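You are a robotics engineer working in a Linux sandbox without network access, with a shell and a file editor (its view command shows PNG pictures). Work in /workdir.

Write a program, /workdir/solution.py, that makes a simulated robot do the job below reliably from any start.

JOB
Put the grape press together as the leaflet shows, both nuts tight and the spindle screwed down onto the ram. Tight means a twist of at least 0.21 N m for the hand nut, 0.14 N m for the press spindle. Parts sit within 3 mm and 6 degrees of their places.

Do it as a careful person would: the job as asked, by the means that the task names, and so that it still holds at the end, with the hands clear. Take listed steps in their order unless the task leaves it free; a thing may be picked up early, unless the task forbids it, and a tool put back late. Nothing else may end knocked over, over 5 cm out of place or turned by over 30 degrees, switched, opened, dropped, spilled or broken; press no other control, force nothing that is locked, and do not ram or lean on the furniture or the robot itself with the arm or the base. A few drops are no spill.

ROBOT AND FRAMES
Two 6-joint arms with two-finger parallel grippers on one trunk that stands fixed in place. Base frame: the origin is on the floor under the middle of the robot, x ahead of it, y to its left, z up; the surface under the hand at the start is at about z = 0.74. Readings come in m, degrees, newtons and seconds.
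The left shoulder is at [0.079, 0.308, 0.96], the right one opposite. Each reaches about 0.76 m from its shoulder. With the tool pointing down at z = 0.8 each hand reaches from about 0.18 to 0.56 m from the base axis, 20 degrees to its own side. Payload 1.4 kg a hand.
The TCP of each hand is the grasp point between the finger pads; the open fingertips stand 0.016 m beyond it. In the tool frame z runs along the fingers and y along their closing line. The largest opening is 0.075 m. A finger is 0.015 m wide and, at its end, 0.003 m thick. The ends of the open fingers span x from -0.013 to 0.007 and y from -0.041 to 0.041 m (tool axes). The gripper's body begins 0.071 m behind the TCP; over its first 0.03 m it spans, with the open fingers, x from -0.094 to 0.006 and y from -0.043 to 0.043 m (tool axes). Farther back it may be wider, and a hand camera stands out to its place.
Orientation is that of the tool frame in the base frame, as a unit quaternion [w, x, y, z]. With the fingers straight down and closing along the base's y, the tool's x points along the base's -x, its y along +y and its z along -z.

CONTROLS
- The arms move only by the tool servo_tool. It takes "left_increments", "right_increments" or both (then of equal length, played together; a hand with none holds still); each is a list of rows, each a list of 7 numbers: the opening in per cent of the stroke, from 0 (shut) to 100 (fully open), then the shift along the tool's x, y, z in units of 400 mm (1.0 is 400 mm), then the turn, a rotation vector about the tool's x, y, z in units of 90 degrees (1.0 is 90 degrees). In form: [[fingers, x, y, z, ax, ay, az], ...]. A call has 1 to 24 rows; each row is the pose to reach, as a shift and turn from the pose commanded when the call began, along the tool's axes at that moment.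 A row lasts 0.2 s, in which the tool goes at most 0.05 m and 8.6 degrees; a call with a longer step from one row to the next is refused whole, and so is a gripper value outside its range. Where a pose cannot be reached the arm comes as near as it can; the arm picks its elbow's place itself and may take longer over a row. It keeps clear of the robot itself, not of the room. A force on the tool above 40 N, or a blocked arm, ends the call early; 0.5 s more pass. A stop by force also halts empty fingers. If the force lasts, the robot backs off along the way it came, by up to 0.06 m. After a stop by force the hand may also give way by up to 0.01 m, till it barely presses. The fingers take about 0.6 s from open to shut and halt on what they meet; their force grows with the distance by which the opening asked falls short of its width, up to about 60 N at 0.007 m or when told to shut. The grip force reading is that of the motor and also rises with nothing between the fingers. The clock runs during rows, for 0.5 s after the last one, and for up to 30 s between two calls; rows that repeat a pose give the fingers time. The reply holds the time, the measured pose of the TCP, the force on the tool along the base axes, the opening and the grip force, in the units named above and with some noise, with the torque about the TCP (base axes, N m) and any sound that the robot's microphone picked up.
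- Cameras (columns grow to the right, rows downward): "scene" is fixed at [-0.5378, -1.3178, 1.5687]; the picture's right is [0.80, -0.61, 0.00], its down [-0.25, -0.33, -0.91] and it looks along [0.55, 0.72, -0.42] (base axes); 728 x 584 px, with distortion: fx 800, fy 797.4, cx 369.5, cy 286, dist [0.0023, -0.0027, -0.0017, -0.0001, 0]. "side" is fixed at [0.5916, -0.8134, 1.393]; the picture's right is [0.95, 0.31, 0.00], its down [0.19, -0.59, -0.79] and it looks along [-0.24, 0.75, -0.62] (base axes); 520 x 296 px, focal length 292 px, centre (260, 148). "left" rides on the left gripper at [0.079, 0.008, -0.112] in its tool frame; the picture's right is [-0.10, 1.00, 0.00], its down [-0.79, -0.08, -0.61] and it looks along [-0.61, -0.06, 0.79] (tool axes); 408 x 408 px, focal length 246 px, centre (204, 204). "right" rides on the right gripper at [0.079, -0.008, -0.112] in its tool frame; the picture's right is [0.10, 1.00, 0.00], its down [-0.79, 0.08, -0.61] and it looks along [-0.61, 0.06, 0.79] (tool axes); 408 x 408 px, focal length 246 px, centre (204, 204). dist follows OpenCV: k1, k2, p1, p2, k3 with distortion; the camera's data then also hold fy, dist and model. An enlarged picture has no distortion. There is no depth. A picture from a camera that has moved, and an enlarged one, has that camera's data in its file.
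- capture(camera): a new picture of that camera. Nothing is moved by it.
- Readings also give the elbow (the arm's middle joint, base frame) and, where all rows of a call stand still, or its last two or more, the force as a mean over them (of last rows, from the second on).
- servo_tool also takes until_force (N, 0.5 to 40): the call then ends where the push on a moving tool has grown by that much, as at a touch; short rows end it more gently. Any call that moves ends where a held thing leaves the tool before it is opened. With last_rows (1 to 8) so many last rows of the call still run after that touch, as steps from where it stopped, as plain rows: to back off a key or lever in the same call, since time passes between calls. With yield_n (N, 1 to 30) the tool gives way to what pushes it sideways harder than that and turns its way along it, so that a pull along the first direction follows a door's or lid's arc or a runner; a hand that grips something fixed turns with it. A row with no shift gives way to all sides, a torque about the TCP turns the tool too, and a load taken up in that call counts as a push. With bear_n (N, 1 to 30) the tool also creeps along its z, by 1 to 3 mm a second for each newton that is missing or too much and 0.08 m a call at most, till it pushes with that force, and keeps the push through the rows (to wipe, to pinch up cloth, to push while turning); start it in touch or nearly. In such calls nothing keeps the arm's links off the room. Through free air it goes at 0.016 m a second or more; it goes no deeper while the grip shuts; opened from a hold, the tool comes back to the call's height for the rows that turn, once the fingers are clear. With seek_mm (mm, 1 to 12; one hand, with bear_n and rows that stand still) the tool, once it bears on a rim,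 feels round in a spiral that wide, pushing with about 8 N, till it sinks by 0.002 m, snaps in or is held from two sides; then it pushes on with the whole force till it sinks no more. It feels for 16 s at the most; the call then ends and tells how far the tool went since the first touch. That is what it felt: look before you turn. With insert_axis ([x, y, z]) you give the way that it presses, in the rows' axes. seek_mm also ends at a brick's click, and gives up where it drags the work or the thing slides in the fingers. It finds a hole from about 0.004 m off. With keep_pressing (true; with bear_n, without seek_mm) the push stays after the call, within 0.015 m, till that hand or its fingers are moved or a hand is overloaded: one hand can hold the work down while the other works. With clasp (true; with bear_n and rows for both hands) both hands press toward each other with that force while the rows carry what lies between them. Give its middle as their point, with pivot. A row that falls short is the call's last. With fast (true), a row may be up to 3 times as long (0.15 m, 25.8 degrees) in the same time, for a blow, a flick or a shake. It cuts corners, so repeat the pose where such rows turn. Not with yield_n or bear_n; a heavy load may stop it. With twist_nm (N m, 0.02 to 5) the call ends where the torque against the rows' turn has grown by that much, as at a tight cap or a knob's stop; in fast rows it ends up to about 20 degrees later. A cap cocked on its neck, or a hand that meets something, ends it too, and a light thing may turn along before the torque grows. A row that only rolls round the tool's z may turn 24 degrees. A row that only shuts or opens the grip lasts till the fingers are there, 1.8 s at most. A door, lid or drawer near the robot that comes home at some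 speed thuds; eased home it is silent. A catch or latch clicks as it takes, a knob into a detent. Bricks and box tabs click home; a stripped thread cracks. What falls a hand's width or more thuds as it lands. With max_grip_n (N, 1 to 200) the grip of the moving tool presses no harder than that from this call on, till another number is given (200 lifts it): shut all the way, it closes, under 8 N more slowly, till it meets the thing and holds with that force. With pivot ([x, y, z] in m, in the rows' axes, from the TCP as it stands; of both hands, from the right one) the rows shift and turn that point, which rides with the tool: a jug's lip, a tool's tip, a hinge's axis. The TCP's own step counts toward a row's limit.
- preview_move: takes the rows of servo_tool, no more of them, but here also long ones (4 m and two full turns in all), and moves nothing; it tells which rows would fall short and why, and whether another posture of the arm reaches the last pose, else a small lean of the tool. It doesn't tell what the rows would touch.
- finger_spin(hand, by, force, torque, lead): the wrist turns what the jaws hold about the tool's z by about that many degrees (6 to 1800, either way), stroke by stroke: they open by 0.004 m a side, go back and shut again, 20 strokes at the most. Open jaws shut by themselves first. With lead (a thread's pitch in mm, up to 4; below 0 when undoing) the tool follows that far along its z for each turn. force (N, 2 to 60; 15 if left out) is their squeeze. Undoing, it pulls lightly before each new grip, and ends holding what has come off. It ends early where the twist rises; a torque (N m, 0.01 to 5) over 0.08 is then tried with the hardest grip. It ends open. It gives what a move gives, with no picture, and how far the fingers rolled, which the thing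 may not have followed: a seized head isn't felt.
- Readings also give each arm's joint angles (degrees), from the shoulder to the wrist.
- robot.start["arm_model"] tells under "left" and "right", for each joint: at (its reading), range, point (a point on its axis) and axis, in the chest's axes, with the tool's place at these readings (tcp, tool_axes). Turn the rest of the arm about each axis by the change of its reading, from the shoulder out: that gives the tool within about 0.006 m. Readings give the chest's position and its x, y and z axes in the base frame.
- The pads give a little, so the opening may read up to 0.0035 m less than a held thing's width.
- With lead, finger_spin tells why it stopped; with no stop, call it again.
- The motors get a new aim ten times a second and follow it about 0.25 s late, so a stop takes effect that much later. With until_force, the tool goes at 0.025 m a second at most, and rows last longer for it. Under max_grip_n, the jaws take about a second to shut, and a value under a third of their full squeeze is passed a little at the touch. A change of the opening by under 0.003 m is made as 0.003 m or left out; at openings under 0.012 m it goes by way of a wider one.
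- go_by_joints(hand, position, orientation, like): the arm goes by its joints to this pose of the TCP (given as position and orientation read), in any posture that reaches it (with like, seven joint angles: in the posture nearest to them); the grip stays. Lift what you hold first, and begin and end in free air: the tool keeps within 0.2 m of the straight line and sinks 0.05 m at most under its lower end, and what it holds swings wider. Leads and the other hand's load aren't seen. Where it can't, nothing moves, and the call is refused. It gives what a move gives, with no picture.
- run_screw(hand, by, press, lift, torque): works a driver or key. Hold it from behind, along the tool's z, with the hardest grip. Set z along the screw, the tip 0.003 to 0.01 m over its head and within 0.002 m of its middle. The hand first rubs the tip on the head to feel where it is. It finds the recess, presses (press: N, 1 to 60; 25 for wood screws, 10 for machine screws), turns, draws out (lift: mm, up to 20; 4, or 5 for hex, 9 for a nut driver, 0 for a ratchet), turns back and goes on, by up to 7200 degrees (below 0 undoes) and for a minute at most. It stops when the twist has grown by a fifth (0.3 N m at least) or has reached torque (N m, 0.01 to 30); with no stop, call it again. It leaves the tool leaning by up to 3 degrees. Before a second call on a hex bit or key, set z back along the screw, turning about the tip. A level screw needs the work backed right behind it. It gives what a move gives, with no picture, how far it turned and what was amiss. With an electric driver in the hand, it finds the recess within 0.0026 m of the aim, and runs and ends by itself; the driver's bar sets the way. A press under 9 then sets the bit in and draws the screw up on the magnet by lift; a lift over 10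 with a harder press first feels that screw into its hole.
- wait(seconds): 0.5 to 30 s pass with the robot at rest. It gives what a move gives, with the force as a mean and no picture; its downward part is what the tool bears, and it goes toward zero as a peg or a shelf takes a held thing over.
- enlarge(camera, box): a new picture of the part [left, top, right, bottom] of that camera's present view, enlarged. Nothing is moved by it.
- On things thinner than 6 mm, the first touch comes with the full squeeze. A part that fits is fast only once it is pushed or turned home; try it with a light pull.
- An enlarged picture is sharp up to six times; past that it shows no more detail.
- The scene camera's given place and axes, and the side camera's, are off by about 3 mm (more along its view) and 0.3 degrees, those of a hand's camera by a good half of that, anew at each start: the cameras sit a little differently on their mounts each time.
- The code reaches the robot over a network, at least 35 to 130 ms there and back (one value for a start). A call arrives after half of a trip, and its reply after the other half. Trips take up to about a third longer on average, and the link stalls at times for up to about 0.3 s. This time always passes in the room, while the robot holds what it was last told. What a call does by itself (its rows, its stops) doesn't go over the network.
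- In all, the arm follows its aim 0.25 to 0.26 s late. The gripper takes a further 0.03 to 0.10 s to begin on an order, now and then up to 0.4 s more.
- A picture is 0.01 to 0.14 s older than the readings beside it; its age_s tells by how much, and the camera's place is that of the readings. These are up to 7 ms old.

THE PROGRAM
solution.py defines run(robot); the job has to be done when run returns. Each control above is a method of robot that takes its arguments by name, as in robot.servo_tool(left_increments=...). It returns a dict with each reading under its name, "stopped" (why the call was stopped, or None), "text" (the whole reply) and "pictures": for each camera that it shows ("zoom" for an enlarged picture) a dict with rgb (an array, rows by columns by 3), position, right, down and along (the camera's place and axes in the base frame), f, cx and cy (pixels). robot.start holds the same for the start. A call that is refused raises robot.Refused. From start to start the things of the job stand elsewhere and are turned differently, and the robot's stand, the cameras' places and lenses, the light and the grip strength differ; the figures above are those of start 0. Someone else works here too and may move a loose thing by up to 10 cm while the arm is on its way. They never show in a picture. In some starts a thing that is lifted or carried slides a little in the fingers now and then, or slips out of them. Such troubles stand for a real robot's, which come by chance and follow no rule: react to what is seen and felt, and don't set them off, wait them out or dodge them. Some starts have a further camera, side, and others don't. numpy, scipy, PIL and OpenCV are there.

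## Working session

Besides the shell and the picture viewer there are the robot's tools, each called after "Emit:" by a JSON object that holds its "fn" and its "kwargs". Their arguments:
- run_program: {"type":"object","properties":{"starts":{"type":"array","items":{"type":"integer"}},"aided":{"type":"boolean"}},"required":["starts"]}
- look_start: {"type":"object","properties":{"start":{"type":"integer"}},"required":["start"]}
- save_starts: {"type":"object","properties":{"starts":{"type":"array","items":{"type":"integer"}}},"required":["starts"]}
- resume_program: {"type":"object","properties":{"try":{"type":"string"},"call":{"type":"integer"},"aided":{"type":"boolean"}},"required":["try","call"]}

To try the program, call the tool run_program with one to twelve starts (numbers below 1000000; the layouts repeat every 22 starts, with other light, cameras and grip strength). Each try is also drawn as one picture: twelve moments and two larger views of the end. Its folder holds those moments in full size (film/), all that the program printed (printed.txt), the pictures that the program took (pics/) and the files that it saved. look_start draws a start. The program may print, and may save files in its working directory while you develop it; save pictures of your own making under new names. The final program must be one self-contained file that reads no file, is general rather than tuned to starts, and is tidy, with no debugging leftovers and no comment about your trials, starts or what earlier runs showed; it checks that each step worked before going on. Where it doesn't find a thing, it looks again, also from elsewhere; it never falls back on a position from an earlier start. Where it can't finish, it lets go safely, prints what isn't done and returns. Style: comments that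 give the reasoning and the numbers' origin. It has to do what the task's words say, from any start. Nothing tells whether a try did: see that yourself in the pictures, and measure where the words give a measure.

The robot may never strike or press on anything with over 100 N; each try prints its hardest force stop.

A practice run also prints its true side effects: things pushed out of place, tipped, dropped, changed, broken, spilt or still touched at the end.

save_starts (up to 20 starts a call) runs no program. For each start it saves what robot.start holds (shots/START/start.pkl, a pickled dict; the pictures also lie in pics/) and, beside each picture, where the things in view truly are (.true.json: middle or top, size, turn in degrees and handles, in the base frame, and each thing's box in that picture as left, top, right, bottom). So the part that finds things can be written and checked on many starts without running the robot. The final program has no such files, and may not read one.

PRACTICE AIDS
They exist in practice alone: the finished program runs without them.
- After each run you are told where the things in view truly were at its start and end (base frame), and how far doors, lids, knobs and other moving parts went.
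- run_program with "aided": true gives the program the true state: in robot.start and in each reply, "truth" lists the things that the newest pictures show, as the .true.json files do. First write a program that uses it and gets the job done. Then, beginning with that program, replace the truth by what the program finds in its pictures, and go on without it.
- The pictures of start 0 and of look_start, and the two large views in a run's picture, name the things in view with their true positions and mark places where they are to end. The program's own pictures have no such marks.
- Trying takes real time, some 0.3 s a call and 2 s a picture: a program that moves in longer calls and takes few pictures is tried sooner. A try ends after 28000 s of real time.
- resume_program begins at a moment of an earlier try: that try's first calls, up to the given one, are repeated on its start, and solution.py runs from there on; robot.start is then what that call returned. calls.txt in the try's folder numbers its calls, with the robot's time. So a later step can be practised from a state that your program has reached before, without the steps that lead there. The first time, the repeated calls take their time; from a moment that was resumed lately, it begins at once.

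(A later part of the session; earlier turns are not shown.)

```bash
cd /workdir && cat src/i_work.py
```

```text
# ---------------------------------------------------------------------------
# What a hand can do
# ---------------------------------------------------------------------------
FULL_GRIP = 200         # as max_grip_n, no limit
WRIST_FRICTION = 0.08   # N m; the most that the twist reads while a knob turns freely
CREEP = 3.6 * MM        # a step in tight spots
# How the tool has to stand for a spot to be in the middle of the picture's free part: the spot's distance
# from the shoulder, the tool's distance, its height and its lean. The tallest thing's top is at 1.0 m.
VANTAGE = np.array([[0.15, 0.18, 1.0, -8], [0.2, 0.2, 1.0, -3], [0.37, 0.29, 1.02, 10], [0.555, 0.38, 1.05, 22],
                    [0.67, 0.47, 1.05, 25]])
PARKED = 62, 0.2, 1.03, 10
TUG = 25 * MM           # how far the pan's rod is drawn at a time


def dragged(pose, rod, drawn):
    """The pan's pose once a rod has been drawn aside. A plate of this size swings about a point half as far beyond its middle."""
    lever = (rod - pose[:3, 3]) * (X + Y) * 1.5
    return shift(*drawn) @ turn(np.cross(lever, drawn) / (lever @ lever), rod) @ pose


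class Worker:
    def __init__(self, world, planner, hand):
        self.world, self.planner, self.hand, self.arm = world, planner, hand, hand.arm
        self.parked = False
        self.gripped = 0        # the opening with which the part in the hand was taken

    @property
    def held(self):
        return next((thing for thing in self.world.known() if thing.parent is self.hand), None)

    # --- moving

    def joints(self, poses):
        """What the joints read when the tool truly is at these poses."""
        q = self.arm.joints(np.array(poses)) - self.hand.offset
        if slack(q).min() < -SPARE_RANGE:
            raise Trouble(f"the {self.arm.side} arm doesn't reach")
        self.parked = False
        return q

    def slide(self, T, step=10 * MM):
        """Takes the tool straight to a pose, by `step` a row. It strays by a few mm."""
        way = gap(self.hand.pose, T)
        count = math.ceil(max(norm(way[:3]), 0.15 * norm(way[3:]), 1e-6) / step)
        self.arm.follow(self.joints([nudged(self.hand.pose, way * (k + 1) / count) for k in range(count)]))

    def creep(self, T, way):
        """Takes the tool from `way` off a pose to that pose, in steps that each correct the last.

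        Returns how far it is left behind. The arm is soft, so if something is in the way the tool just
        lags, pushing with about a newton for every 3 mm; what is then learnt of its friction is void.
        """
        learnt, lag = (self.arm.band.copy(), self.arm.band_doubt.copy()), 0
        for share in np.linspace(1, 0, math.ceil(norm(way) / CREEP) + 1)[1:]:
            self.arm.step(self.joints(shift(*way * share) @ T))
            lag = gap(T, self.hand.pose)[:3] @ unit(way)
            if lag > share * norm(way) + 1.6 * CREEP:
                break
        self.arm.band, self.arm.band_doubt = learnt
        return lag

    def settle(self, T, within, tip=(0, 0, 0)):
        self.arm.settle(self.joints(T), within, tip)

    def travel(self, q):
        around, load = Surroundings(self.world, self.hand), (max(self.arm.opening, self.arm.width), self.held)
        self.parked = False
        try:
            way = around.path(q, *load)
        except Trouble:
            if around.clearance(self.hand.q[None], *load)[0] < ROOM / 2:
                # Hemmed in, the hand can only go up; the next try starts from there.
                self.slide(shift(0, 0, 30 * MM) @ self.hand.pose, 5 * MM)
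            raise
        for via in way:
            for run in around.paced(self.hand.q, via, *load):
                self.arm.follow(run - self.hand.offset)

    def roomy(self, T, thing=None):
        """The nearest pose over T, straight up or up toward the shoulder, with room to come and go and the thing in sight."""
        inward = unit((self.arm.base - T[:3, 3]) * (X + Y))
        around, best = Surroundings(self.world, self.hand), []
        for way in (Z, Z + 0.5 * inward, Z + 1.5 * inward):
            rises = np.arange(0, 0.12, 0.008) / norm(way)
            poses = np.array([shift(*way * rise) @ T for rise in rises])
            q = self.arm.joints(poses)
            room = around.clearance(q, max(self.arm.opening, self.arm.width), self.held)
            reached = slack(q - self.hand.offset) > min(2 * DEG, slack(q[0] - self.hand.offset) - DEG)
            passable = np.minimum.accumulate(reached & (room > min(room[0], 5 * MM) - 1.5 * MM))
            merit = np.minimum(room, ROOM) - 0.05 * rises * norm(way) ** 2
            merit += [ROOM * (not thing or self.world.in_sight(self.hand, pose, thing)) for pose in poses]
            best += zip(merit[passable], poses[passable])
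        return max(best, key=lambda entry: entry[0])[1]

    def rise(self):
        T = self.roomy(self.hand.pose)
        if norm(gap(self.hand.pose, T)) > 4 * MM and slack(self.arm.q) > -SPARE_RANGE:
            self.slide(T)

    def retreat(self):
        """Gets the hand out of wherever a step has failed, and checks that it still holds its part."""
        self.arm.relax()
        if self.held:
            self.arm.fingers(0)
            if self.arm.opening < self.gripped / 2:
                self.world.lose(self.held)
                self.arm.carry(0)
        elif self.arm.width == 0:
            self.arm.fingers(self.arm.opening + GAP)
        if not self.held and Surroundings(self.world, self.hand).clearance(self.hand.q[None], self.arm.opening)[0] < ROOM / 2:
            with contextlib.suppress(Trouble):
                self.slide(self.hand.pose @ shift(0, 0, -REACH_IN), 7 * MM)
        self.rise()

    def posture(self, heading, distance, height, lean):
        yaw = self.arm.sign * heading * DEG
        place = self.arm.base[:2] + distance * radial(yaw / DEG)[:2]
        return self.hand.within_range(self.arm.joints(placed(*place, height, yaw) @ turn(Y * (180 - lean) * DEG)), DEG)

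    def park(self):
        if not self.parked:
            self.rise()
            self.travel(self.posture(*PARKED))
            self.parked = True

    # --- looking

    def scout(self, spot):
        """Looks at a spot on the table for the things that are missing."""
        x, y, _ = spot - self.arm.base
        heading = np.clip(self.arm.sign * math.atan2(y, x) / DEG, -65, 125)
        if not self.held:
            self.arm.width = 10 * MM
        self.rise()
        self.travel(self.posture(heading, *(np.interp(math.hypot(x, y), VANTAGE[:, 0], row) for row in VANTAGE.T[1:])))
        self.world.look(self.hand)
        self.world.search(self.hand)

    def overlook(self, thing):
        """The posture that looks down on a thing most steeply, and its lean; None if there is none."""
        x, y, _ = thing.middle - self.arm.base
        around, camera = Surroundings(self.world, self.hand), self.world.cameras[self.hand].local
        for lean, distance in itertools.product(range(-5, 41, 5), (0.26, 0.3, 0.34)):
            T = turn(Z * math.atan2(y, x)) @ turn(Y * (180 - lean) * DEG)
            # High in the picture, the line of sight is steepest.
            q = self.arm.joints(shift(*thing.middle - apply(T @ camera, unit((0, -0.45, 1)) * distance)) @ T)
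            if slack(q - self.hand.offset) > 4 * DEG and around.clearance(q[None], self.arm.opening)[0] > ROOM:
                return q, lean
        return None

    def glance(self, thing, place=None, margin=0.012):
        """Measures a thing closely, and with it what it is to be put on. True if the thing was seen."""
        points = apply(thing.pose, thing.shape.skin)
        base = [other for other in self.world.known([thing]) if place and place.owner and other.root is place.owner.root]
        if place and place.guided:
            points = np.vstack([points, points - Z * 0.02])
        return thing in self.world.look(self.hand, base + [thing], np.vstack([points + margin, points - margin]))

    def study(self, thing, place=None):
        """A glance that has to show where the thing is."""
        world = self.world
        seen = self.glance(thing, place)
        for swing in (12, 35):
            if not seen and thing.held:
                # It may have slid, or swung about the line between the pads.
                world.belief.loosen(thing, along_own(thing.pose, spread((4, 1, 4), (3, swing, 3)), self.hand.pose))
                seen = self.glance(thing, place, 0.025)
        if not seen:
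            if thing.known and not thing.held:
                world.lose(thing)
            raise Trouble(f"the {thing.kind.name} isn't seen where it should be")
        # Its place may be out of the picture, as long as other things there tell where it is.
        if place and place.owner and not (place.owner.known and world.doubt(thing, place.owner) < 4 * MM):
            raise Trouble(f"the {place.owner.kind.name} isn't seen where it should be")

    # --- taking and putting

    def best_turn(self, thing, place, grip):
        costs = self.planner.rate(self.hand, thing, place, [grip], spare=0.15)[0]
        if costs.min() == np.inf:
            raise Trouble(f"no room for the hand at the {thing.kind.name}")
        return thing.kind.turns[costs.argmin()]

    def reach_for(self, thing, grip, spin):
        """Brings the open fingers round a thing. `spin` is the one of its equal turns to take it by."""
        def target(back):
            return thing.place.pose @ spin @ grip.pose @ shift(0, 0, -back)

        planned, known = target(0), self.world.known()
        self.arm.width = Surroundings(self.world, self.hand).opening(planned, grip.width)
        self.travel(self.arm.joints(self.roomy(target(REACH_IN), thing)))
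        self.study(thing)
        if len(self.world.known()) < len(known) or norm(gap(planned, target(0)) * [1, 1, 1, 0.1, 0.1, 0.1]) > 20 * MM:
            raise Trouble("something has been moved")
        if Surroundings(self.world, self.hand, [thing]).clearance(self.arm.joints(target(0)[None]), self.arm.width) < -2 * MM:
            raise Trouble(f"no room for the hand at the {thing.kind.name}")
        self.slide(target(REACH_IN))
        self.settle(target(REACH_IN), 1.5 * MM)
        # Where the thing is hidden from here, the things that hide it tell where it is.
        (self.study if self.world.in_sight(self.hand, self.hand.pose, thing) else self.glance)(thing)
        self.settle(target(REACH_IN), 2 * MM)
        self.slide(target(0), 5 * MM)
        self.settle(target(0), (1.2 if grip.bite > 7 else 0.8) * MM)

    def grasp(self, thing, grip):
        self.reach_for(thing, grip, self.best_turn(thing, thing.place, grip))
        self.arm.fingers(0, max_grip_n=FULL_GRIP)
        if abs(self.arm.opening - grip.square.width + 1.5 * MM) > 5 * MM:
            self.let_go(grip.width)
            if not thing.socket:
                self.world.lose(thing)
            raise Trouble(f"the fingers didn't shut on the {thing.kind.name} as they should")
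        self.world.grasp(self.hand, thing, grip.square)
        self.gripped = self.arm.opening

    def pick(self, thing, grip):
        place = thing.place
        self.grasp(thing, grip)
        start, last = self.hand.pose, 0 * Z
        for stop in place.way[::-1] if place.owner and not place.guided else place.way[:1]:
            if norm(stop - last) < 15 * MM:
                self.creep(shift(*stop) @ start, last - stop)
            else:
                self.slide(shift(*stop) @ start, 8 * MM)
            last = stop
        self.rise()
        self.glance(thing)

    def let_go(self, width, touching=True):
        """Opens the fingers and draws them back."""
        self.arm.carry(0)
        if touching:
            self.arm.relax()
        self.arm.fingers(width + GAP)
        self.slide(self.hand.pose @ shift(0, 0, -REACH_IN), 7 * MM)

    def put(self, thing, place, upset=lambda: False, bias=0 * Z):
        """Takes what the hand holds to a place, or `bias` off it, and leaves it there unless the pictures show the press `upset`."""
        spin = self.best_turn(thing, place, thing.grip)

        def target(stop):
            return shift(*stop) @ place.pose @ spin @ thing.grip.pose

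        def error(stop):
            off = gap(self.hand.pose @ inv(thing.grip.pose), shift(*stop) @ place.pose @ spin)
            return max(norm(off[:2]), abs(off[2]) / 2, thing.shape.radius * abs(off[5]), 0.04 * norm(off[3:]))

        def line_up(stop, within):
            for _ in range(4):
                self.study(thing, place)
                if upset():
                    raise Trouble("a part has been pushed out of its place")
                if (seen := error(stop)) < within:
                    break
                self.settle(target(stop), 0.8 * within, thing.local[:3, 3])
                # Over a short way the readings are as good as another look.
                if seen < 2.6 * within and error(stop) < 1.4 * within:
                    break

        def go_in(aside):
            stops, last = list(zip(place.way + aside, place.stops[:, 2])), None
            if place.near(thing):
                stops, last = stops[-1:], gap(target(0 * Z), self.hand.pose)[:3]
            for stop, within in stops:
                if last is None or norm(last - stop) > 15 * MM:
                    self.slide(target(stop), 8 * MM)
                    self.settle(target(stop), within, thing.local[:3, 3])
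                elif self.creep(target(stop), last - stop) > CREEP:
                    return False
                line_up(stop, within)
                last = stop
            # Whatever a part could catch on is over 10 mm high, but for the spindle's hole, which is 8 mm deep.
            return place.hovers or self.lower(target(aside), last - aside, (4 if thing.kind is SPINDLE else 6) * MM)

        if not place.near(thing):
            self.travel(self.arm.joints(self.roomy(target(place.way[0]))))
        self.study(thing, place)
        # What the pictures say may be off, most of all along the line of sight, so later tries aim a little aside.
        sight = unit(gap(self.world.cameras[self.hand].pose, place.pose)[:3] * (X + Y))
        asides = np.array([(0, 0), (0, 0), (1.5, 0), (-1.5, 0), (0, 1.2), (0, -1.2), (3, 0), (-3, 0)]) * MM
        for aside in asides @ [sight, np.cross(Z, sight)] if place.guided else [bias] * 3:
            if go_in(aside):
                break
            self.slide(shift(0, 0, 8 * MM) @ self.hand.pose, 4 * MM)
        else:
            self.slide(target(place.way[0]), 8 * MM)
            raise Trouble(f"the {thing.kind.name} doesn't go down into its place")
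        width = thing.grip.width
        self.world.release(thing, place)
        self.let_go(width, not place.hovers)
        if place.wobble == TOPPLES:
            self.world.lose(thing)
        else:
            self.study(thing, place)
            self.world.bed(thing, place)
        self.rise()

    def set_down(self, shunned=()):
        """Gets rid of what the hand holds, away from the `shunned` things if it can."""
        place = self.planner.haven(self.held, shunned)
        if place:
            self.put(self.held, place)
        else:
            self.abandon()

    def abandon(self):
        """Lowers what the hand holds onto whatever is under it, and lets go."""
        thing, width = self.held, self.held.grip.width
        height = max(apply(thing.pose, thing.shape.skin)[:, 2].min() - TABLE, 0) + CREEP
        with contextlib.suppress(Trouble):
            self.creep(shift(0, 0, -height) @ self.hand.pose, Z * height)
        self.world.lose(thing)
        self.let_go(width)

    def lower(self, T, way, short):
        """Lowers a part from `way` over its seat until it stands on it. False if it is held up over `short` above."""
        height = norm(way)
        if height > 25 * MM:
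            if self.creep(shift(*way - Z * 3 * CREEP) @ T, Z * 3 * CREEP) > 1.3 * CREEP:
                return False
            # From here on the rod leads it.
            for height in np.linspace(height - 3 * CREEP, 5 * MM, 2 + int(height / 0.05))[1:]:
                self.slide(shift(*unit(way) * height) @ T, 6 * MM)
                if gap(T, self.hand.pose)[2] > height + 10 * MM:
                    return False
        # Pushed farther than this, the soft wrist would slide the part aside.
        beyond = 1 * MM
        return self.creep(shift(0, 0, -beyond) @ T, unit(way) * (height + beyond)) < beyond + short

    def tug(self, pan, grip, way):
        """Draws the pan a little that way by one of its rods."""
        self.reach_for(pan, grip, UPRIGHT)
        self.clutch(pan, FULL_GRIP)
        start, drawn, force = self.hand.pose, 0 * Z, 3
        # The pan slides at some 10 N. The joints are commanded as far ahead as that force bends them, so that
        # it acts along the table and a little upward, and doesn't press the pan down.
        while norm(drawn) < TUG and force < 22:
            q = self.joints(shift(*drawn + way * CREEP) @ start)
            bend = (way + 0.2 * Z) * force @ self.arm.jacobian(q)[:3] / STIFFNESS
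            self.arm.send(self.arm.rows_through([self.arm.lead([q])[-1] + bend]))
            before, drawn = drawn, gap(start, self.hand.pose)[:3] * (X + Y)
            force += 2 * ((drawn - before) @ way < CREEP / 2)
        pan.local = dragged(pan.local, start[:3, 3], drawn)
        self.world.belief.loosen(pan, pan.play(5, 4))
        self.let_go(grip.width)
        self.study(pan)
        self.rise()

    def clutch(self, thing, force):
        """Shuts the fingers on a thing that stays where it is."""
        self.arm.fingers(0, max_grip_n=force)
        if abs(self.arm.opening - thing.kind.grips[0].width) > 4 * MM:
            raise Trouble(f"the fingers didn't shut on the {thing.kind.name} as they should")

    # --- screwing

    def screw(self, thing, thread, grip, angles):
        """Turns a knob down its thread in strokes through `angles`, until it is tight."""
        def poses(angles):
            top, left = thing.place.pose, max(0, thread.miss(thing)[2])
            sunk = np.clip(thread.pitch * (angles[0] - angles) / math.tau, 0, left)
            axis = placed(*thread.pose[:2, 3], top[2, 3], yaw_of(top))
            return [axis @ placed(0, 0, -down, angle) @ grip.pose for down, angle in zip(sunk, angles)]

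        def stiff(path):
            # The pads' friction is about 1, so they slip at half as much again as the twist that is asked for.
            self.clutch(thing, max(6, 1.5 * thread.torque / thing.kind.grips[0].width))
            return self.arm.follow(self.joints(path[1:]), twist_nm=0.3) or self.arm.torque[2] > 1.5 * WRIST_FRICTION

        def tight(path):
            # A grip of several times that doesn't creep, so at rest the reading tells the twist, to within the wrist's friction.
            self.clutch(thing, 6.7 * thread.torque / thing.kind.grips[0].width)
            for T in path[1:]:
                self.arm.follow(self.joints([T]))
                if self.arm.torque[2] > 1.6 * thread.torque + WRIST_FRICTION:
                    return True
            return False

        self.reach_for(thing, grip, turn(Z * angles[0]))
        turns = max(0, thread.miss(thing)[2]) / thread.pitch
        down = False
        for stroke in range(int(1.5 * turns * math.tau / (angles[0] - angles[-1])) + 6):
            run = angles[0] - np.arange(0, 40, 2.5) * DEG if down else angles
            path = poses(run)
            thread.tight, down = (tight(path), False) if down else (False, stiff(path))
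            reached = np.argmin([norm(gap(T, self.hand.pose)[3:]) for T in path])
            thing.local = thing.local @ placed(0, 0, gap(path[0], path[reached])[2], run[reached] - run[0])
            self.world.belief.loosen(thing, spread((0.1, 0.1, 0.3 * thread.pitch / MM), (0.1, 0.1, 20)))
            thread.start.local = shift(0, 0, thread.miss(thing)[2]) @ thread.local
            if thread.tight:
                break
            self.arm.relax()
            self.arm.fingers(grip.width + GAP)
            self.arm.follow(self.joints(poses(run[reached::-1])))
            if stroke % 3 == 2 and self.glance(thing, thread):
                down |= thread.miss(thing)[2] < 0.2 * MM
            self.settle(poses(angles)[0], (1.2 if down else 2.5) * MM)
        self.let_go(grip.width)
        self.glance(thing, thread)
        self.rise()
        thread.tight = thread.tight and thread.miss(thing)[2] < 3 * MM
        if not thread.tight:
            raise Trouble(f"the {thing.kind.name} doesn't get tight on its seat")
```

```bash
cd /workdir && cat src/j_job.py; cat src/e_kinds.py
```

```text
# ---------------------------------------------------------------------------
# The job
# ---------------------------------------------------------------------------
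BAR_SEAT = FLOOR + TUBE_LENGTH
NUT_SEAT = BAR_SEAT + BAR_HEIGHT
RAM_TOP = FLOOR + DISH_FLOOR + RAM_HEIGHT
NUT_START, SPINDLE_START = 155, 139     # how far they slide down before their threads catch
GRACE = 1.8 * MM                        # for parts that were put right: later pictures show them less closely
TRIES = 14


class Stuck(Exception):
    """The job can't be finished."""


class EyePair(Socket):
    """A staple's place follows the two eyes as they truly stand, if not quite: should it push them, it is toward their place."""

    def __init__(self, pan, halves, side):
        super().__init__(pan, STAPLE, shift(0, side * EYE_Y * MM, (FLOOR + EYE_TOP - LEG) * MM), over(LEG), True)
        self.halves = halves

    @property
    def pose(self):
        if any(half.parent is not self.owner for half in self.halves):
            return super().pose
        both = np.array([(EYE_X, y, EYE_TOP - LEG) for y in (-EYE_Y, EYE_Y)]) * MM
        eyes = np.vstack([apply(inv(self.owner.pose) @ half.pose, both) for half in self.halves])
        first, second = sorted(eyes[np.argsort(lengths(eyes - self.local[:3, 3]))[:2]].tolist())
        (x, y, _), (dx, dy, _) = 0.35 * np.add(first, second) + 0.3 * self.local[:3, 3], np.subtract(second, first)
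        return self.owner.pose @ placed(x, y, self.local[2, 3], math.atan2(dy, dx))


class Thread(Socket):
    """Where a knob is when it is tight. `start` is the place that it is screwed down from."""

    def __init__(self, owner, kind, x, tight, caught, top, pitch, torque):
        super().__init__(owner, kind, shift(x * MM, 0, tight * MM), guided=True)
        self.start = Socket(owner, kind, shift(x * MM, 0, caught * MM), over(top - caught), True)
        self.pitch, self.torque, self.tight = pitch * MM, torque, False


def leaflet_steps(world):
    """The places in the press, in the leaflet's order. Those of one step may be filled in any order."""
    pan, bar, sides = world.one(PAN), world.one(BAR), (-1, 1)

    def on_pan(kind, x, z, stops, guided=False, yaw=0):
        return Socket(pan, kind, placed(x * MM, 0, z * MM, yaw), stops, guided)

    # A half has 2 to 3 mm of room between the dish (17 mm high) and the pan's ring (11.6 mm). It comes
    # down a little to the outside, clear of the dish and the other half, and moves in over the ring.
    sideways = (12, 95, 4), (12, 27, 2), (12, 14.5, 2), (0, 14.5, 1), (0, HOVER, 0.9)
    return [[on_pan(DISH, 0, FLOOR, [(0, 25, 4), (0, 11, 2.5), (0, HOVER, 0.8)])],
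            [on_pan(HALF, 0, FLOOR, sideways, yaw=yaw) for yaw in (0, math.pi)],
            [EyePair(pan, world.all(HALF), side) for side in sides],
            [on_pan(RAM, 0, FLOOR + DISH_FLOOR, [(0, 92, 2.5), (0, 26, 2), (0, 16, 1.3), (0, HOVER, 0.9)])],
            [on_pan(TUBE, side * ROD_X, FLOOR, over(ROD_TOP - FLOOR), True) for side in sides],
            [on_pan(BAR, 0, BAR_SEAT, over(ROD_TOP - BAR_SEAT), True)],
            [Thread(pan, NUT, side * ROD_X, NUT_SEAT, NUT_START, ROD_TOP, 1.25, 0.21) for side in sides],
            [Thread(bar, SPINDLE, 0, RAM_TOP - BAR_SEAT, SPINDLE_START - BAR_SEAT, BAR_HEIGHT, 3, 0.14)]]


# Where to look for things: headings outward from each shoulder (degrees) and distances. The second round fills the gaps.
LOOKOUTS = ([(-25, 0.25), (-60, 0.33), (-45, 0.55), (-8, 0.55), (30, 0.5), (25, 0.28)],
            [(70, 0.25), (110, 0.25), (68, 0.52), (12, 0.67), (10, 0.4), (-28, 0.67), (-30, 0.4), (-62, 0.5), (-45, 0.15), (0, 0.15)])


class Job:
    def __init__(self, robot):
        self.world = World(robot)
        self.planner = Planner(self.world)
        self.workers = {hand: Worker(self.world, self.planner, hand) for hand in self.world.hands}
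        self.steps = leaflet_steps(self.world)
        self.puts = collections.Counter()       # for each place: how often a part was left there,
        self.attempts = collections.Counter()   # how often one was taken there,
        self.searches = collections.Counter()   # and how often none was found for it
        self.pan_spots = []
        self.steps_done = self.pushes = 0

    def worker(self, hand):
        """The hand's Worker, once the other arm is out of its way."""
        for other in self.workers.values():
            if other.hand is not hand:
                other.park()
        return self.workers[hand]

    def survey(self, kinds):
        """Looks at one spot after another until all things of these kinds are found. Leads come first."""
        world, visited = self.world, []
        wanted = [thing for kind in kinds for thing in world.all(kind)]
        spots = [(hand, hand.arm.base + distance * radial(hand.arm.sign * heading))
                 for lookouts in LOOKOUTS for hand in world.hands for heading, distance in lookouts]
        if world.leads:
            spots.sort(key=lambda entry: min(norm((entry[1] - lead)[:2]) for lead in world.leads))
        while spots and not all(thing.known for thing in wanted):
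            while world.leads:
                lead = world.leads.pop()
                if len(visited) < 40 and all(norm((lead - spot)[:2]) > 0.07 for spot in visited):
                    spots.insert(0, (min(world.hands, key=lambda hand: norm(lead - hand.arm.base)), lead))
            hand, spot = spots.pop(0)
            world.lenient = len(visited) >= 2 * len(LOOKOUTS[0]) + 4
            world.thorough |= len(visited) >= 2 * len(LOOKOUTS[0])
            visited.append(spot)
            try:
                self.worker(hand).scout(spot)
            except Trouble:
                # There are other spots to look from.
                self.workers[hand].retreat()
        if all(thing.known for thing in world.things):
            world.leads.clear()

    def aside(self, goal):
        """How far the part that sits in a place is from it, sideways."""
        thing = self.world.sitter(goal)
        return norm((adjoint(shift(*-thing.shape.middle * (X + Y))) @ goal.miss(thing))[:2])

    def seated(self, goal, grace=0):
        """Whether a part sits in the place, with a margin to the 3 mm allowed that narrows with each try."""
        thing = self.world.sitter(goal)
        if not thing:
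            return False
        miss = goal.miss(thing)
        # A part that has gone down a rod or hole can only seem to be off; beside it, it would be off by far more.
        allowed = (2 + 0.5 * max(self.puts[goal] - 1, 0) + goal.guided * (2 if thing.kind is STAPLE else 6)) * MM + grace
        return (max(self.aside(goal), abs(miss[5]) * thing.shape.radius * (not goal.guided)) < allowed
                and miss[2] < 5 * MM and norm(miss[3:5]) < (5 + 3 * goal.guided) * DEG)

    def best_route(self, things, goal):
        """The part that is easiest to bring to the goal, with the hand, Grip and place of its first leg; or None."""
        for spare in (1, 0.5):
            routes = []
            for thing in things:
                with contextlib.suppress(Trouble):
                    routes.append((thing, *self.planner.route(thing, goal, spare)))
            if routes:
                return min(routes, key=lambda route: route[-1])[:-1]
        return None

    def move_aside(self, thing, wanted):
        """Takes a loose part out of the way of one that is wanted."""
        _, hand, grip = self.planner.easiest(thing)
        worker = self.worker(hand)
        # Should it end up on the same spot, moving it again costs more.
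        thing.setbacks.append((hand, grip.square, thing.pose[:3, 3]))
        worker.pick(thing, grip)
        worker.set_down([wanted, self.world.one(PAN)])

    def fill(self, goal):
        """Brings a part to its place in the press."""
        if goal not in self.world.sockets:
            self.world.sockets.append(goal)
        for _ in range(TRIES):
            if self.seated(goal):
                return
            sitter = self.world.sitter(goal)
            loose = [thing for thing in self.world.all(goal.kind) if thing.known and thing.root is not goal.owner.root]
            things = [sitter] if sitter else [thing for thing in loose if thing.held] or loose
            if any(thing.held and thing not in things for thing in self.world.things):
                self.clear_hands()
            route = self.best_route(things, goal)
            thing = route[0] if route else next(iter(things), None)
            if thing and not thing.held and (blocker := self.planner.blocker(thing)):
                self.move_aside(blocker, thing)
                continue
            self.searches[goal] += not things
            if self.searches[goal] > 2:
                raise Stuck(f"the {goal.kind.name} isn't found")
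            if not route:
                # It is set down, or looked at afresh: it may not lie as it seemed to.
                if thing and thing.held:
                    self.clear_hands()
                elif thing:
                    self.world.lose(thing)
                raise Trouble(f"no {goal.kind.name} can be brought to its place")
            _, hand, grip, place = route
            worker = self.worker(hand)
            # It counts as a setback until it has worked.
            thing.setbacks.append((hand, grip.square, (place if thing.held else thing).pose[:3, 3]))
            if not thing.held and place is goal and goal.near(thing):
                worker.grasp(thing, grip)
            if thing.held:
                self.attempts[place] += 1
                if self.attempts[goal] > 9:
                    raise Stuck(f"the {goal.kind.name} doesn't stay in its place")
                worker.put(thing, place, self.upset)
                self.puts[place] += 1
            else:
                worker.pick(thing, grip)
            thing.setbacks.pop()
        raise Trouble(f"the {goal.kind.name} doesn't stay in its place")

    def best_tug(self):
        """The hand, Grip and way of the tug that eases the hard places in the press the most; None if none is worth it."""
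        world, pan, stands = self.world, self.world.one(PAN), self.world.one(PAN).local
        places = [goal.start for step in self.steps for goal in step]

        def hardness(k):
            # Within easy reach no place costs over 3. Round parts let the tool lean for reach, and get by with more.
            kind = places[k].kind
            cost = min(self.planner.rate(hand, world.one(kind), places[k], kind.grips, planned=places[:k]).min() for hand in world.hands)
            return np.clip(cost - (6 if kind.round else 3.5), 0, 10)

        hard, best = [k for k in range(len(places)) if hardness(k)], None
        least = sum(map(hardness, hard))
        if least < (0.1 if self.pan_spots else 1.5):
            return None
        others = [world.trunk] + [(thing.shape, thing.pose) for thing in world.known([pan])]
        for side in (-1, 1):
            grips = [grip for grip in PAN.grips if grip.pose[0, 3] * side > 0]
            costs = np.array([self.planner.rate(hand, pan, pan.place, grips)[:, 0] for hand in world.hands])
            hand, grip = np.unravel_index(costs.argmin(), costs.shape)
            # The pan is pulled, since pushed it would swing to either side; and aslant, since it turns more easily than it slides.
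            for heading in (-70, -35, 35, 70) if costs.min() < np.inf else ():
                way = stands[:3, :3] @ radial(heading) * side
                pan.local = dragged(stands, apply(stands, X * side * ROD_X * MM), way * TUG)
                left = sum(map(hardness, hard)) + abs(heading) / 1000
                if left < least and Surroundings.distance(apply(pan.local, pan.shape.skin), 0, others) > 3 * MM:
                    least, best = left, (world.hands[hand], grips[grip], way)
                pan.local = stands
        return best

    def place_pan(self):
        """Draws the pan a little aside if a place in the press is too far from the arms or too close to the trunk."""
        pan = self.world.one(PAN)
        # After two tugs at the most, the pan is within 45 mm and 20 degrees of where it stood.
        while len(self.pan_spots) < 2 and all(norm(pan.pose[:3, 3] - spot) < 18 * MM for spot in self.pan_spots):
            tug = self.best_tug()
            if not tug:
                break
            self.pan_spots.append(pan.pose[:3, 3])
            self.worker(tug[0]).tug(pan, *tug[1:])

    def centre_basket(self, allowed):
        """Looks into the basket, as one part may have pushed another aside. If so, a half is shifted to mend that; then True."""
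        world, (seat,), dish = self.world, self.steps[0], self.world.one(DISH)
        views = [(*view, hand) for hand, worker in self.workers.items() if (view := worker.overlook(dish))]
        if not views or self.pushes == 5:
            return False
        q, _, hand = min(views, key=lambda view: view[1])
        worker = self.worker(hand)
        worker.travel(q)
        for thing in world.known():
            if thing.parent is seat.owner:
                world.belief.loosen(thing, thing.play(1.5, 0.7))
        # The dish has 2.3 mm of play in the basket, so a push of the half next to it leaves it 1.3 mm off at the most.
        push_dish = worker.glance(dish, seat, 0.025) and self.aside(seat) > max(allowed, 2.2 * MM)
        goal, bias = max(self.steps[1], key=self.aside), 0 * Z
        if self.aside(goal) < allowed:
            if not push_dish:
                return False
            away = unit(gap(seat.pose, dish.pose)[:3] * (X + Y))
            goal, bias = max(self.steps[1], key=lambda goal: goal.pose[:3, 0] @ away), -1 * MM * away
        self.pushes += 1
        route = self.best_route([world.sitter(goal)], goal)
        if route and route[-1] is goal:
            half, hand, grip, _ = route
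            worker = self.worker(hand)
            worker.grasp(half, grip)
            worker.put(half, goal, bias=bias)
        return True

    def done(self, goal, grace=0):
        return goal.tight if isinstance(goal, Thread) else self.seated(goal, grace)

    def upset(self):
        """Whether a part of the step before has been pushed off its place, while nothing is on top of it yet."""
        before, step = ([[]] + self.steps)[self.steps_done:][:2]
        return not (any(self.world.sitter(goal.start) for goal in step) or all(self.done(goal, GRACE) for goal in before))

    def complete(self, goal):
        if not any(worker.held for worker in self.workers.values()):
            # Whatever has got lost could be in the arms' way.
            strays, self.world.strays = self.world.strays, []
            self.survey([goal.kind, *strays])
            if goal.kind is DISH:
                self.place_pan()
        self.fill(goal.start)
        if isinstance(goal, Thread):
            thing = self.world.sitter(goal.start)
            hand, grip, angles = self.planner.strokes(thing, goal)
            self.worker(hand).screw(thing, goal, grip, angles)

    def advance(self):
        """Sees to one place. Of two, the farther comes first, so that no part is in the arm's way."""
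        self.survey([PAN])
        if not self.world.one(PAN).known:
            raise Trouble("the pan isn't found")
        self.steps_done -= self.upset()
        waiting = [goal for goal in self.steps[self.steps_done] if not self.done(goal)]
        if waiting:
            self.complete(max(waiting, key=lambda goal: apply(goal.pose, goal.kind.shape.middle)[0]))
        # The staples may still push the basket by a mm or so as they go in.
        elif self.steps_done not in (1, 2) or not self.centre_basket((1.8 if self.steps_done == 1 else 2.3) * MM):
            self.steps_done += 1

    def persist(self, action, *arguments, tries=TRIES):
        """Tries an action until it works. Returns what went wrong last if it never does."""
        reason = None
        for _ in range(tries):
            try:
                for worker in self.workers.values():
                    if reason and not worker.parked:
                        worker.retreat()
                return action(*arguments)
            # A picture may also leave a fit without a solution.
            except (Trouble, self.world.robot.Refused, ArithmeticError, ValueError, cv2.error) as trouble:
                reason = str(trouble)
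        return reason

    def clear_hands(self):
        """Sets down what a hand still holds, and parks both arms."""
        for hand, worker in self.workers.items():
            if worker.held:
                self.worker(hand).set_down()
        for worker in self.workers.values():
            worker.park()

    def assemble(self):
        """Returns why it had to stop, or None."""
        self.persist(self.clear_hands)
        self.persist(self.survey, KINDS, tries=3)
        # Twelve places and eight steps, and as much again for parts that have to be put back.
        for _ in range(40):
            try:
                reason = self.persist(self.advance)
            except Stuck as stuck:
                reason = str(stuck)
            if reason or self.steps_done == len(self.steps):
                return reason
        return "the parts don't stay in their places"


def run(robot):
    job = Job(robot)
    reason = job.assemble() or "it has left its place since it was put in"
    if job.persist(job.clear_hands, tries=3):
        for worker in job.workers.values():
            if worker.held:
                job.persist(worker.abandon, tries=1)
        job.persist(job.clear_hands, tries=3)
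    undone = [goal.kind.name for step in job.steps for goal in step if not job.done(goal, GRACE)]
    if undone:
        print(f"Not done: {', '.join(undone)}; {reason}.")
    else:
        print("The press is put together, with the nuts and the spindle tight.")


# ---------------------------------------------------------------------------
# The kinds of things: how they lie on the table, and where the fingers can take them
# ---------------------------------------------------------------------------
TABLE = 0.74
UPRIGHT = np.eye(4)
TOTTERS, TOPPLES = 9, 30    # the wobbles of a pose that may fall over, and of one that is sure to
LEANS = range(-50, 71, 10)
LEVEL = [side * lean for side in (-1, 1) for lean in range(50, 141, 15)]     # for a round part that lies on its side


def tipped(axis, degrees, height):
    """A way to lie: tipped about an axis, with the origin that many mm over the table."""
    return shift(0, 0, height * MM) @ turn(axis * degrees * DEG)


class Grip:
    """A pose of the tool in a part's frame, with the part's width there. The fingertips go `bite` mm past the spot."""

    def __init__(self, pose, width, cost=0.0, square=None, bite=0):
        self.pose, self.width, self.cost, self.square, self.bite = pose, width, cost, square or self, bite

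    @cached_property
    def makeshifts(self):
        """The same grip a little askew or shallower, for tight spots. Shutting the fingers squares the part up."""
        grips = []
        # At the end of the arm's reach, a degree of lean decides.
        angles = [(tip, 0, 0) for tip in range(-5, 5)] + list(itertools.product((0, 5), (0, -12, 12, -22, 22), (0, -15, 15, -30, 30)))
        for (tip, cant, twist), back in itertools.product(angles, (0, 2.5, 5)):
            askew = turn(Z * twist * DEG) @ turn(np.array([cant, -tip, 0]) * DEG, Z * 8 * MM)
            # Canted, one of the fingers falls short.
            bite = self.bite - back - abs(cant) * DEG * self.width / MM / 4
            grips.append(Grip(self.pose @ askew @ shift(0, 0, -back * MM), self.width + (abs(cant) + abs(twist) / 2) / 8 * MM,
                              self.cost + (abs(cant) + abs(twist)) / 8 + back / 4 + 4 * ramp(bite, 3.5, -1), self, bite))
        return grips


def grips(point, yaw, leans, depth, width, cost=0.0):
    """Grips with the pads on either side of `point` (mm), which lies `depth` beyond the TCP.

    The tool leans about its closing line, which gains reach. Leaning backward costs more: it puts the
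    fingers between the camera and the part's lower end.
    """
    return [Grip(placed(*np.array(point) * MM, yaw * DEG) @ turn(Y * (180 - lean) * DEG) @ shift(0, 0, -depth * MM),
                 width * MM, cost + min(abs(lean), 90) * (0.01 if lean > 0 else 0.04), bite=FINGER[0, 0] - depth) for lean in leans]


class Kind:
    """`period` is the turn about its z (degrees) after which it looks the same; 0 for a smooth round thing.

    `rests` are the ways it usually lies, `falls` those after a fall. It may be set down in the first few of
    them, at the costs given in `wobbles`. Set down in one of the `slants`, it falls over the right way up.
    `mass` (kg) is reckoned from how far it makes the arm sag.
    """

    def __init__(self, name, shape, count, period, mass=0.0, rests=(UPRIGHT,), falls=(), grips=(), wobbles=(0,), slants=()):
        self.name, self.shape, self.count, self.period, self.mass = name, shape, count, period, mass
        self.rests, self.falls, self.grips = list(rests), list(falls), grips
        self.layings = [*zip(self.rests + self.falls, wobbles), *((slant, TOPPLES) for slant in slants)]
        self.round = period < 90
        self.turns = spins(2, np.arange(0, 360, 15 if self.round else period) * DEG)    # all as good as each other
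        self.stuff = int(np.bincount(shape.stuff, TELLING[shape.stuff]).argmax())

    def lying(self, step, rests):
        """Its poses on the table, `step` degrees apart, each with its middle over the origin."""
        poses = []
        for rest in rests:
            standing = abs(rest[2, 2]) > 0.99
            yaws = np.arange(0, max(self.period, 1) if standing else 360, step)
            rolls = (0, self.period / 2) if self.round and self.period and not standing else (0,)
            for yaw, roll in itertools.product(yaws, rolls):
                pose = turn(Z * yaw * DEG) @ rest @ turn(Z * roll * DEG)
                poses.append(shift(*-apply(pose, self.shape.middle)[:2], TABLE) @ pose)
        return poses

    @cached_property
    def tumbles(self):
        """Its poses at any slant, some 22 degrees apart, each with its middle at the origin."""
        poses = []
        for tilt in np.linspace(0, math.pi, 9):
            for yaw in np.linspace(0, math.tau, max(1, round(16 * math.sin(tilt))), endpoint=False):
                rolls = [0] if self.round else np.arange(0, self.period, 22.5) * DEG
                poses += [turn(Z * yaw) @ turn(Y * tilt) @ turn(Z * roll) @ shift(*-self.shape.middle) for roll in rolls]
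        return poses

    def stance(self, pose):
        """The pose with a round thing's roll taken out, so that its y lies level."""
        if not self.round:
            return pose
        axis, T = pose[:3, 2], pose.copy()
        T[:3, 1] = unit(np.cross(axis, X) if abs(axis[2]) > 0.9 else np.cross(Z, axis))
        T[:3, 0] = np.cross(T[:3, 1], axis)
        return T


# The grips keep the fingertips 3 mm or more over what the part stands on, at any lean.
PAN = Kind("pan", pan_shape(), 1, 360,
           grips=[g for x in (-ROD_X, ROD_X) for yaw in range(0, 360, 20) for g in grips((x, 0, 65), yaw, (50, 60), 0, 10)])
LEAFLET = Kind("leaflet", leaflet_shape(), 1, 360, rests=[tipped(X, 60, 5)])
HOLDER = Kind("parts holder", holder_shape(), 1, 360)
TUBE_STAND = Kind("spacer holder", tube_stand_shape(), 1, 180)
LADEN_STAND = tube_stand_shape(laden=True)      # white on a pale table, it is easier to spot by its tubes
DISH = Kind("strainer dish", dish_shape(), 1, 0, 0.06,
            grips=[g for y in (-53.5, 53.5) for g in grips((0, y, 13), 0, LEANS[4:], 10, 3)])
SIEVE = sieve_shape()
HALF = Kind("basket half", half_shape(), 2, 360, 0.17, falls=[tipped(Y, 90, 66.3), tipped(Y, -90, -1.4)], wobbles=(0, 2, 2),
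            # The more upright the tool, the farther back along the curved wall its pads come to bear.
            grips=[g for stave in range(-60, 61, 20) for side in (-1, 1) for lean in LEANS[4:11]
                   for g in grips(61 * radial(stave) + Z * 75, stave + side * min(96.5 - lean / 5, 96), [lean], 4, 8, abs(stave) / 60)]
            + [g for y in (-71, 71) for yaw in (0, 180) for g in grips((EYE_X, y, 72), yaw, LEANS[6:], 6, 29, 4)]
            # For a half that lies down: an end stave by its free edge, or a stave by the very end of it.
            + [g for end in (-1, 1) for side, leans in ((-end, (-60, -90, -120)), (end, (90, 120)))
               for g in grips(61.7 * radial(80 * end) + Z * 38, 80 * end - 90 * side, leans, 9, 8, 2)]
            + [g for stave in (-60, -40, 40, 60) for side in (-90, 90) for z, lean in ((81, 60), (4, -120))
               for g in grips(61.7 * radial(stave) + Z * z, stave + side, [lean], 6, 8, 2)])
STAPLE = Kind("staple", staple_shape(), 2, 180, 0.03, [UPRIGHT, tipped(X, 90, 6)],
              [tipped(X, 180, 37.9), tipped(Y, 90, 15.9)], wobbles=(TOTTERS, 0.5),
              grips=grips((0, 0, 31.5), 90, range(-30, 31, 10), 9.5, 32) + grips((0, 0, 34), 0, LEANS, 10, 12, 0.5)
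              + [g for side in (-1, 1) for g in grips((0, -2.5 * side, 31.5), 90, side * np.arange(40, 131, 10), 11, 32)]
              + [g for side in (-1, 1) for g in grips((0, -2.5 * side, 28), 90, side * np.array([130, 140, 150]), 11, 32, 1)]
              + grips((0, 0, 37.7), 0, LEANS[5:], 10, 12, 1.5))
RAM = Kind("ram", ram_shape(), 1, 0, 0.12, falls=[tipped(Y, 111, 50.8)], wobbles=(0, 1),
           grips=grips((0, 0, 88), 0, LEANS, 4, 30) + grips((0, 0, 85), 0, LEVEL, 6, 30, 2))
TUBE = Kind("spacer tube", tube_shape(), 2, 0, 0.05, falls=[tipped(Y, 90, 9.5)], wobbles=(1, 2),
            grips=grips((0, 0, 100), 0, LEANS, 4, 19) + grips((0, 0, 80), 0, LEANS, 4, 19, 0.7)
            + grips((0, 0, 85), 0, LEVEL, 10, 19, 2))
BAR = Kind("crossbar", bar_shape(), 1, 180, 0.2, falls=[tipped(X, 90, 15)], slants=[tipped(X, 42, 10)],
           grips=[g for x in (0, -20, 20, -40, 40, -60, 60) for g in grips((x, 0, 15), 0, LEANS[1:10], 5, 30, abs(x) / 15)]
           + [Grip(tipped(X, -90, 0) @ g.pose, g.width, g.cost, bite=g.bite)        # for when it lies on its side
              for x in (0, -30, 30) for g in grips((x, -11, 8), 0, LEANS[3:10], 9, 22, abs(x) / 15)])
NUT = Kind("nut", nut_shape(), 2, 45, 0.02, falls=[tipped(Y, 90, 16), tipped(X, 180, NUT_HEIGHT)], wobbles=(0, 3),
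           grips=grips((0, 0, 11.5), 0, LEANS, 10, 31) + grips((0, 0, 9), 0, [*LEVEL, -170, -150, 150, 170], 11, 31, 2))
SPINDLE = Kind("spindle", spindle_shape(), 1, 60, 0.07, [tipped(Y, 73, 5), tipped(X, 180, SPINDLE_LENGTH), UPRIGHT],
               wobbles=(0, 3, TOTTERS), grips=grips((0, 0, 74.5), 0, range(-110, 131, 10), 6, 48)
               + [g for z in (25, 42) for side in (-1, 1) for g in grips((0, 0, z), 0, side * np.arange(50, 141, 10), 10, 11, 1)])
# Large things first: once they are known, their pieces can't be taken for small ones.
KINDS = PAN, LEAFLET, HALF, RAM, BAR, HOLDER, DISH, TUBE_STAND, TUBE, SPINDLE, NUT, STAPLE
```

```bash
cd /workdir && sed -n 290,365p src/g_world.py
```

```text
        hidden = self.cover(camera, shape, start, thing)
        if thing.kind is DISH and view.focal / norm(start[:3, 3]) > 800:     # its holes are then 3 pixels wide
            return SieveFit(view, shape, guess, doubt, hidden, start)
        unrolled = np.diag([1, 1, 1, 1, 1, 0.01 if thing.kind.round else 1])
        lobed = thing.kind.round and thing.kind.period and doubt[5, 5] > (5 * DEG) ** 2
        rolls = np.arange(-2, 2) * thing.kind.period / 4 * DEG if lobed else [0]
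        fits = [Fit(view, shape, guess, doubt, hidden, pose @ turn(Z * roll), reach)
                for pose, roll in itertools.product(variants(view, shape, start, unrolled @ doubt @ unrolled), rolls)]
        return max(fits, key=lambda fit: fit.merit)

    def take(self, fit, frame, camera):
        """Takes a Fit into the filter, unless it is too poor for what it claims. True if it was taken."""
        # Shapes and edges are true only to tenths of a mm, and less in depth.
        middle = shift(*fit.shape.middle)
        sight = (inv(middle) @ inv(fit.pose))[:3, 3]
        floor = spread(0.15, 0.15 + 0.02 / fit.shape.radius)
        floor[:3, :3] += np.outer(sight, sight) * (0.002 + 0.12 * MM / fit.shape.radius) ** 2
        soften = np.linalg.inv(np.eye(6) + fit.weight @ along_own(UPRIGHT, floor, middle))
        weight = soften @ fit.weight
        step = step_to(inv(camera.pose) @ frame.pose, fit.pose)
        surprise = step @ np.linalg.solve(np.eye(6) + weight @ self.belief.doubt_between(frame, camera), weight) @ step
        if surprise > 25 and isinstance(frame, Thing):
            # Five times the doubt: either the fit is wrong, or the thing has moved and the arm mustn't be blamed for it.
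            if norm(sight) > 0.3 and not (fit.sure and fit.share > 0.6):
                return False
            step = adjoint(inv(middle)) @ step
            self.belief.loosen(frame, frame.play(norm(step[:3]) / MM, norm(step[3:]) / DEG))
        self.belief.fuse(frame, camera, fit.pose, weight, soften @ fit.pull)
        return True

    def track(self, view, camera, thing):
        """Measures a thing in a picture. True if it was seen, False if it is plainly gone, else None."""
        points = apply(inv(camera.pose) @ thing.pose, thing.shape.skin)
        if not (view.inside(view.project(points)) & (points[:, 2] > 0.02)).any():
            return None
        fit = self.fit(view, camera, thing, spread(0.7, 0.5))
        if thing.kind is DISH and not isinstance(fit, SieveFit):
            return None
        plain = fit.share > 0.6 or (thing.held and fit.share > 0.25)
        near = norm(points.mean(axis=0)) < 0.38
        if (plain and not fit.sure) or (near and fit.share > 0.25 and fit.support < 0.63):
            wider = self.fit(view, camera, thing, thing.play(6, 7) + spread(0.7, 0.5))
            fit = wider if wider.merit > fit.merit + 0.1 and wider.support > 0.85 else fit
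        if thing.kind in (TUBE, BAR) and near and not thing.socket and fit.support > 0.63 and fit.ends < 0.7:
            # When a long part is off along itself, its sides go on fitting; only its ends and holes tell.
            along = Z if thing.kind is TUBE else X
            slid = max((self.fit(view, camera, thing, spread(1 + 11 * along, 0.5), fit.pose @ shift(*along * mm * MM))
                        for mm in range(-24, 25, 4)), key=lambda other: other.ends + other.support)
            DBG(thing, fit, slid)
            fit = slid if slid.ends > max(0.6, fit.ends + 0.2) and slid.support > fit.support + 0.03 else fit
        # A few scraps of outline are easily matched with the wrong edges.
        if fit.pixels > 50 and fit.support > 0.63 + 0.17 * ramp(fit.share, 0.45, 0.25) and fit.colour > (0.3 if fit.support > 0.9 else 0.55):
            return self.take(fit, thing, camera) or None
        return False if plain and near and fit.merit < 0.85 and fit.support < 0.63 else None

    def see_fingers(self, view, camera):
        """Finds how the camera truly sits on its hand, from the fingers in its picture."""
        hand, shape = camera.parent, fingers_shape(camera.parent.arm.opening)
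        guess = inv(camera.local)
        solids = [(thing.shape, inv(thing.pose) @ camera.pose) for thing in self.known()]
        fit = Fit(view, shape, guess, self.belief.doubt_between(hand, camera) + spread(0.3, 0.1),
                  lambda points: np.any([s.hides(apply(T, points), T[:3, 3]) for s, T in solids] + [points[:, 2] < 0], axis=0))
        if fit.support > 0.7 and fit.share > 0.7:
            self.take(fit, hand, camera)

    def look(self, hand, things=(), closely=None):
        """Measures all that the hand's camera shows, then `things` again, enlarged to the points `closely`.

        Returns those of them that were seen. Loose things that are plainly gone are forgotten.
        """
        camera = self.cameras[hand]
        view = self.picture(camera)
        if not any(thing.held for thing in self.things):
            self.see_fingers(view, camera)
        seen = set()
        for thing in self.known():
```

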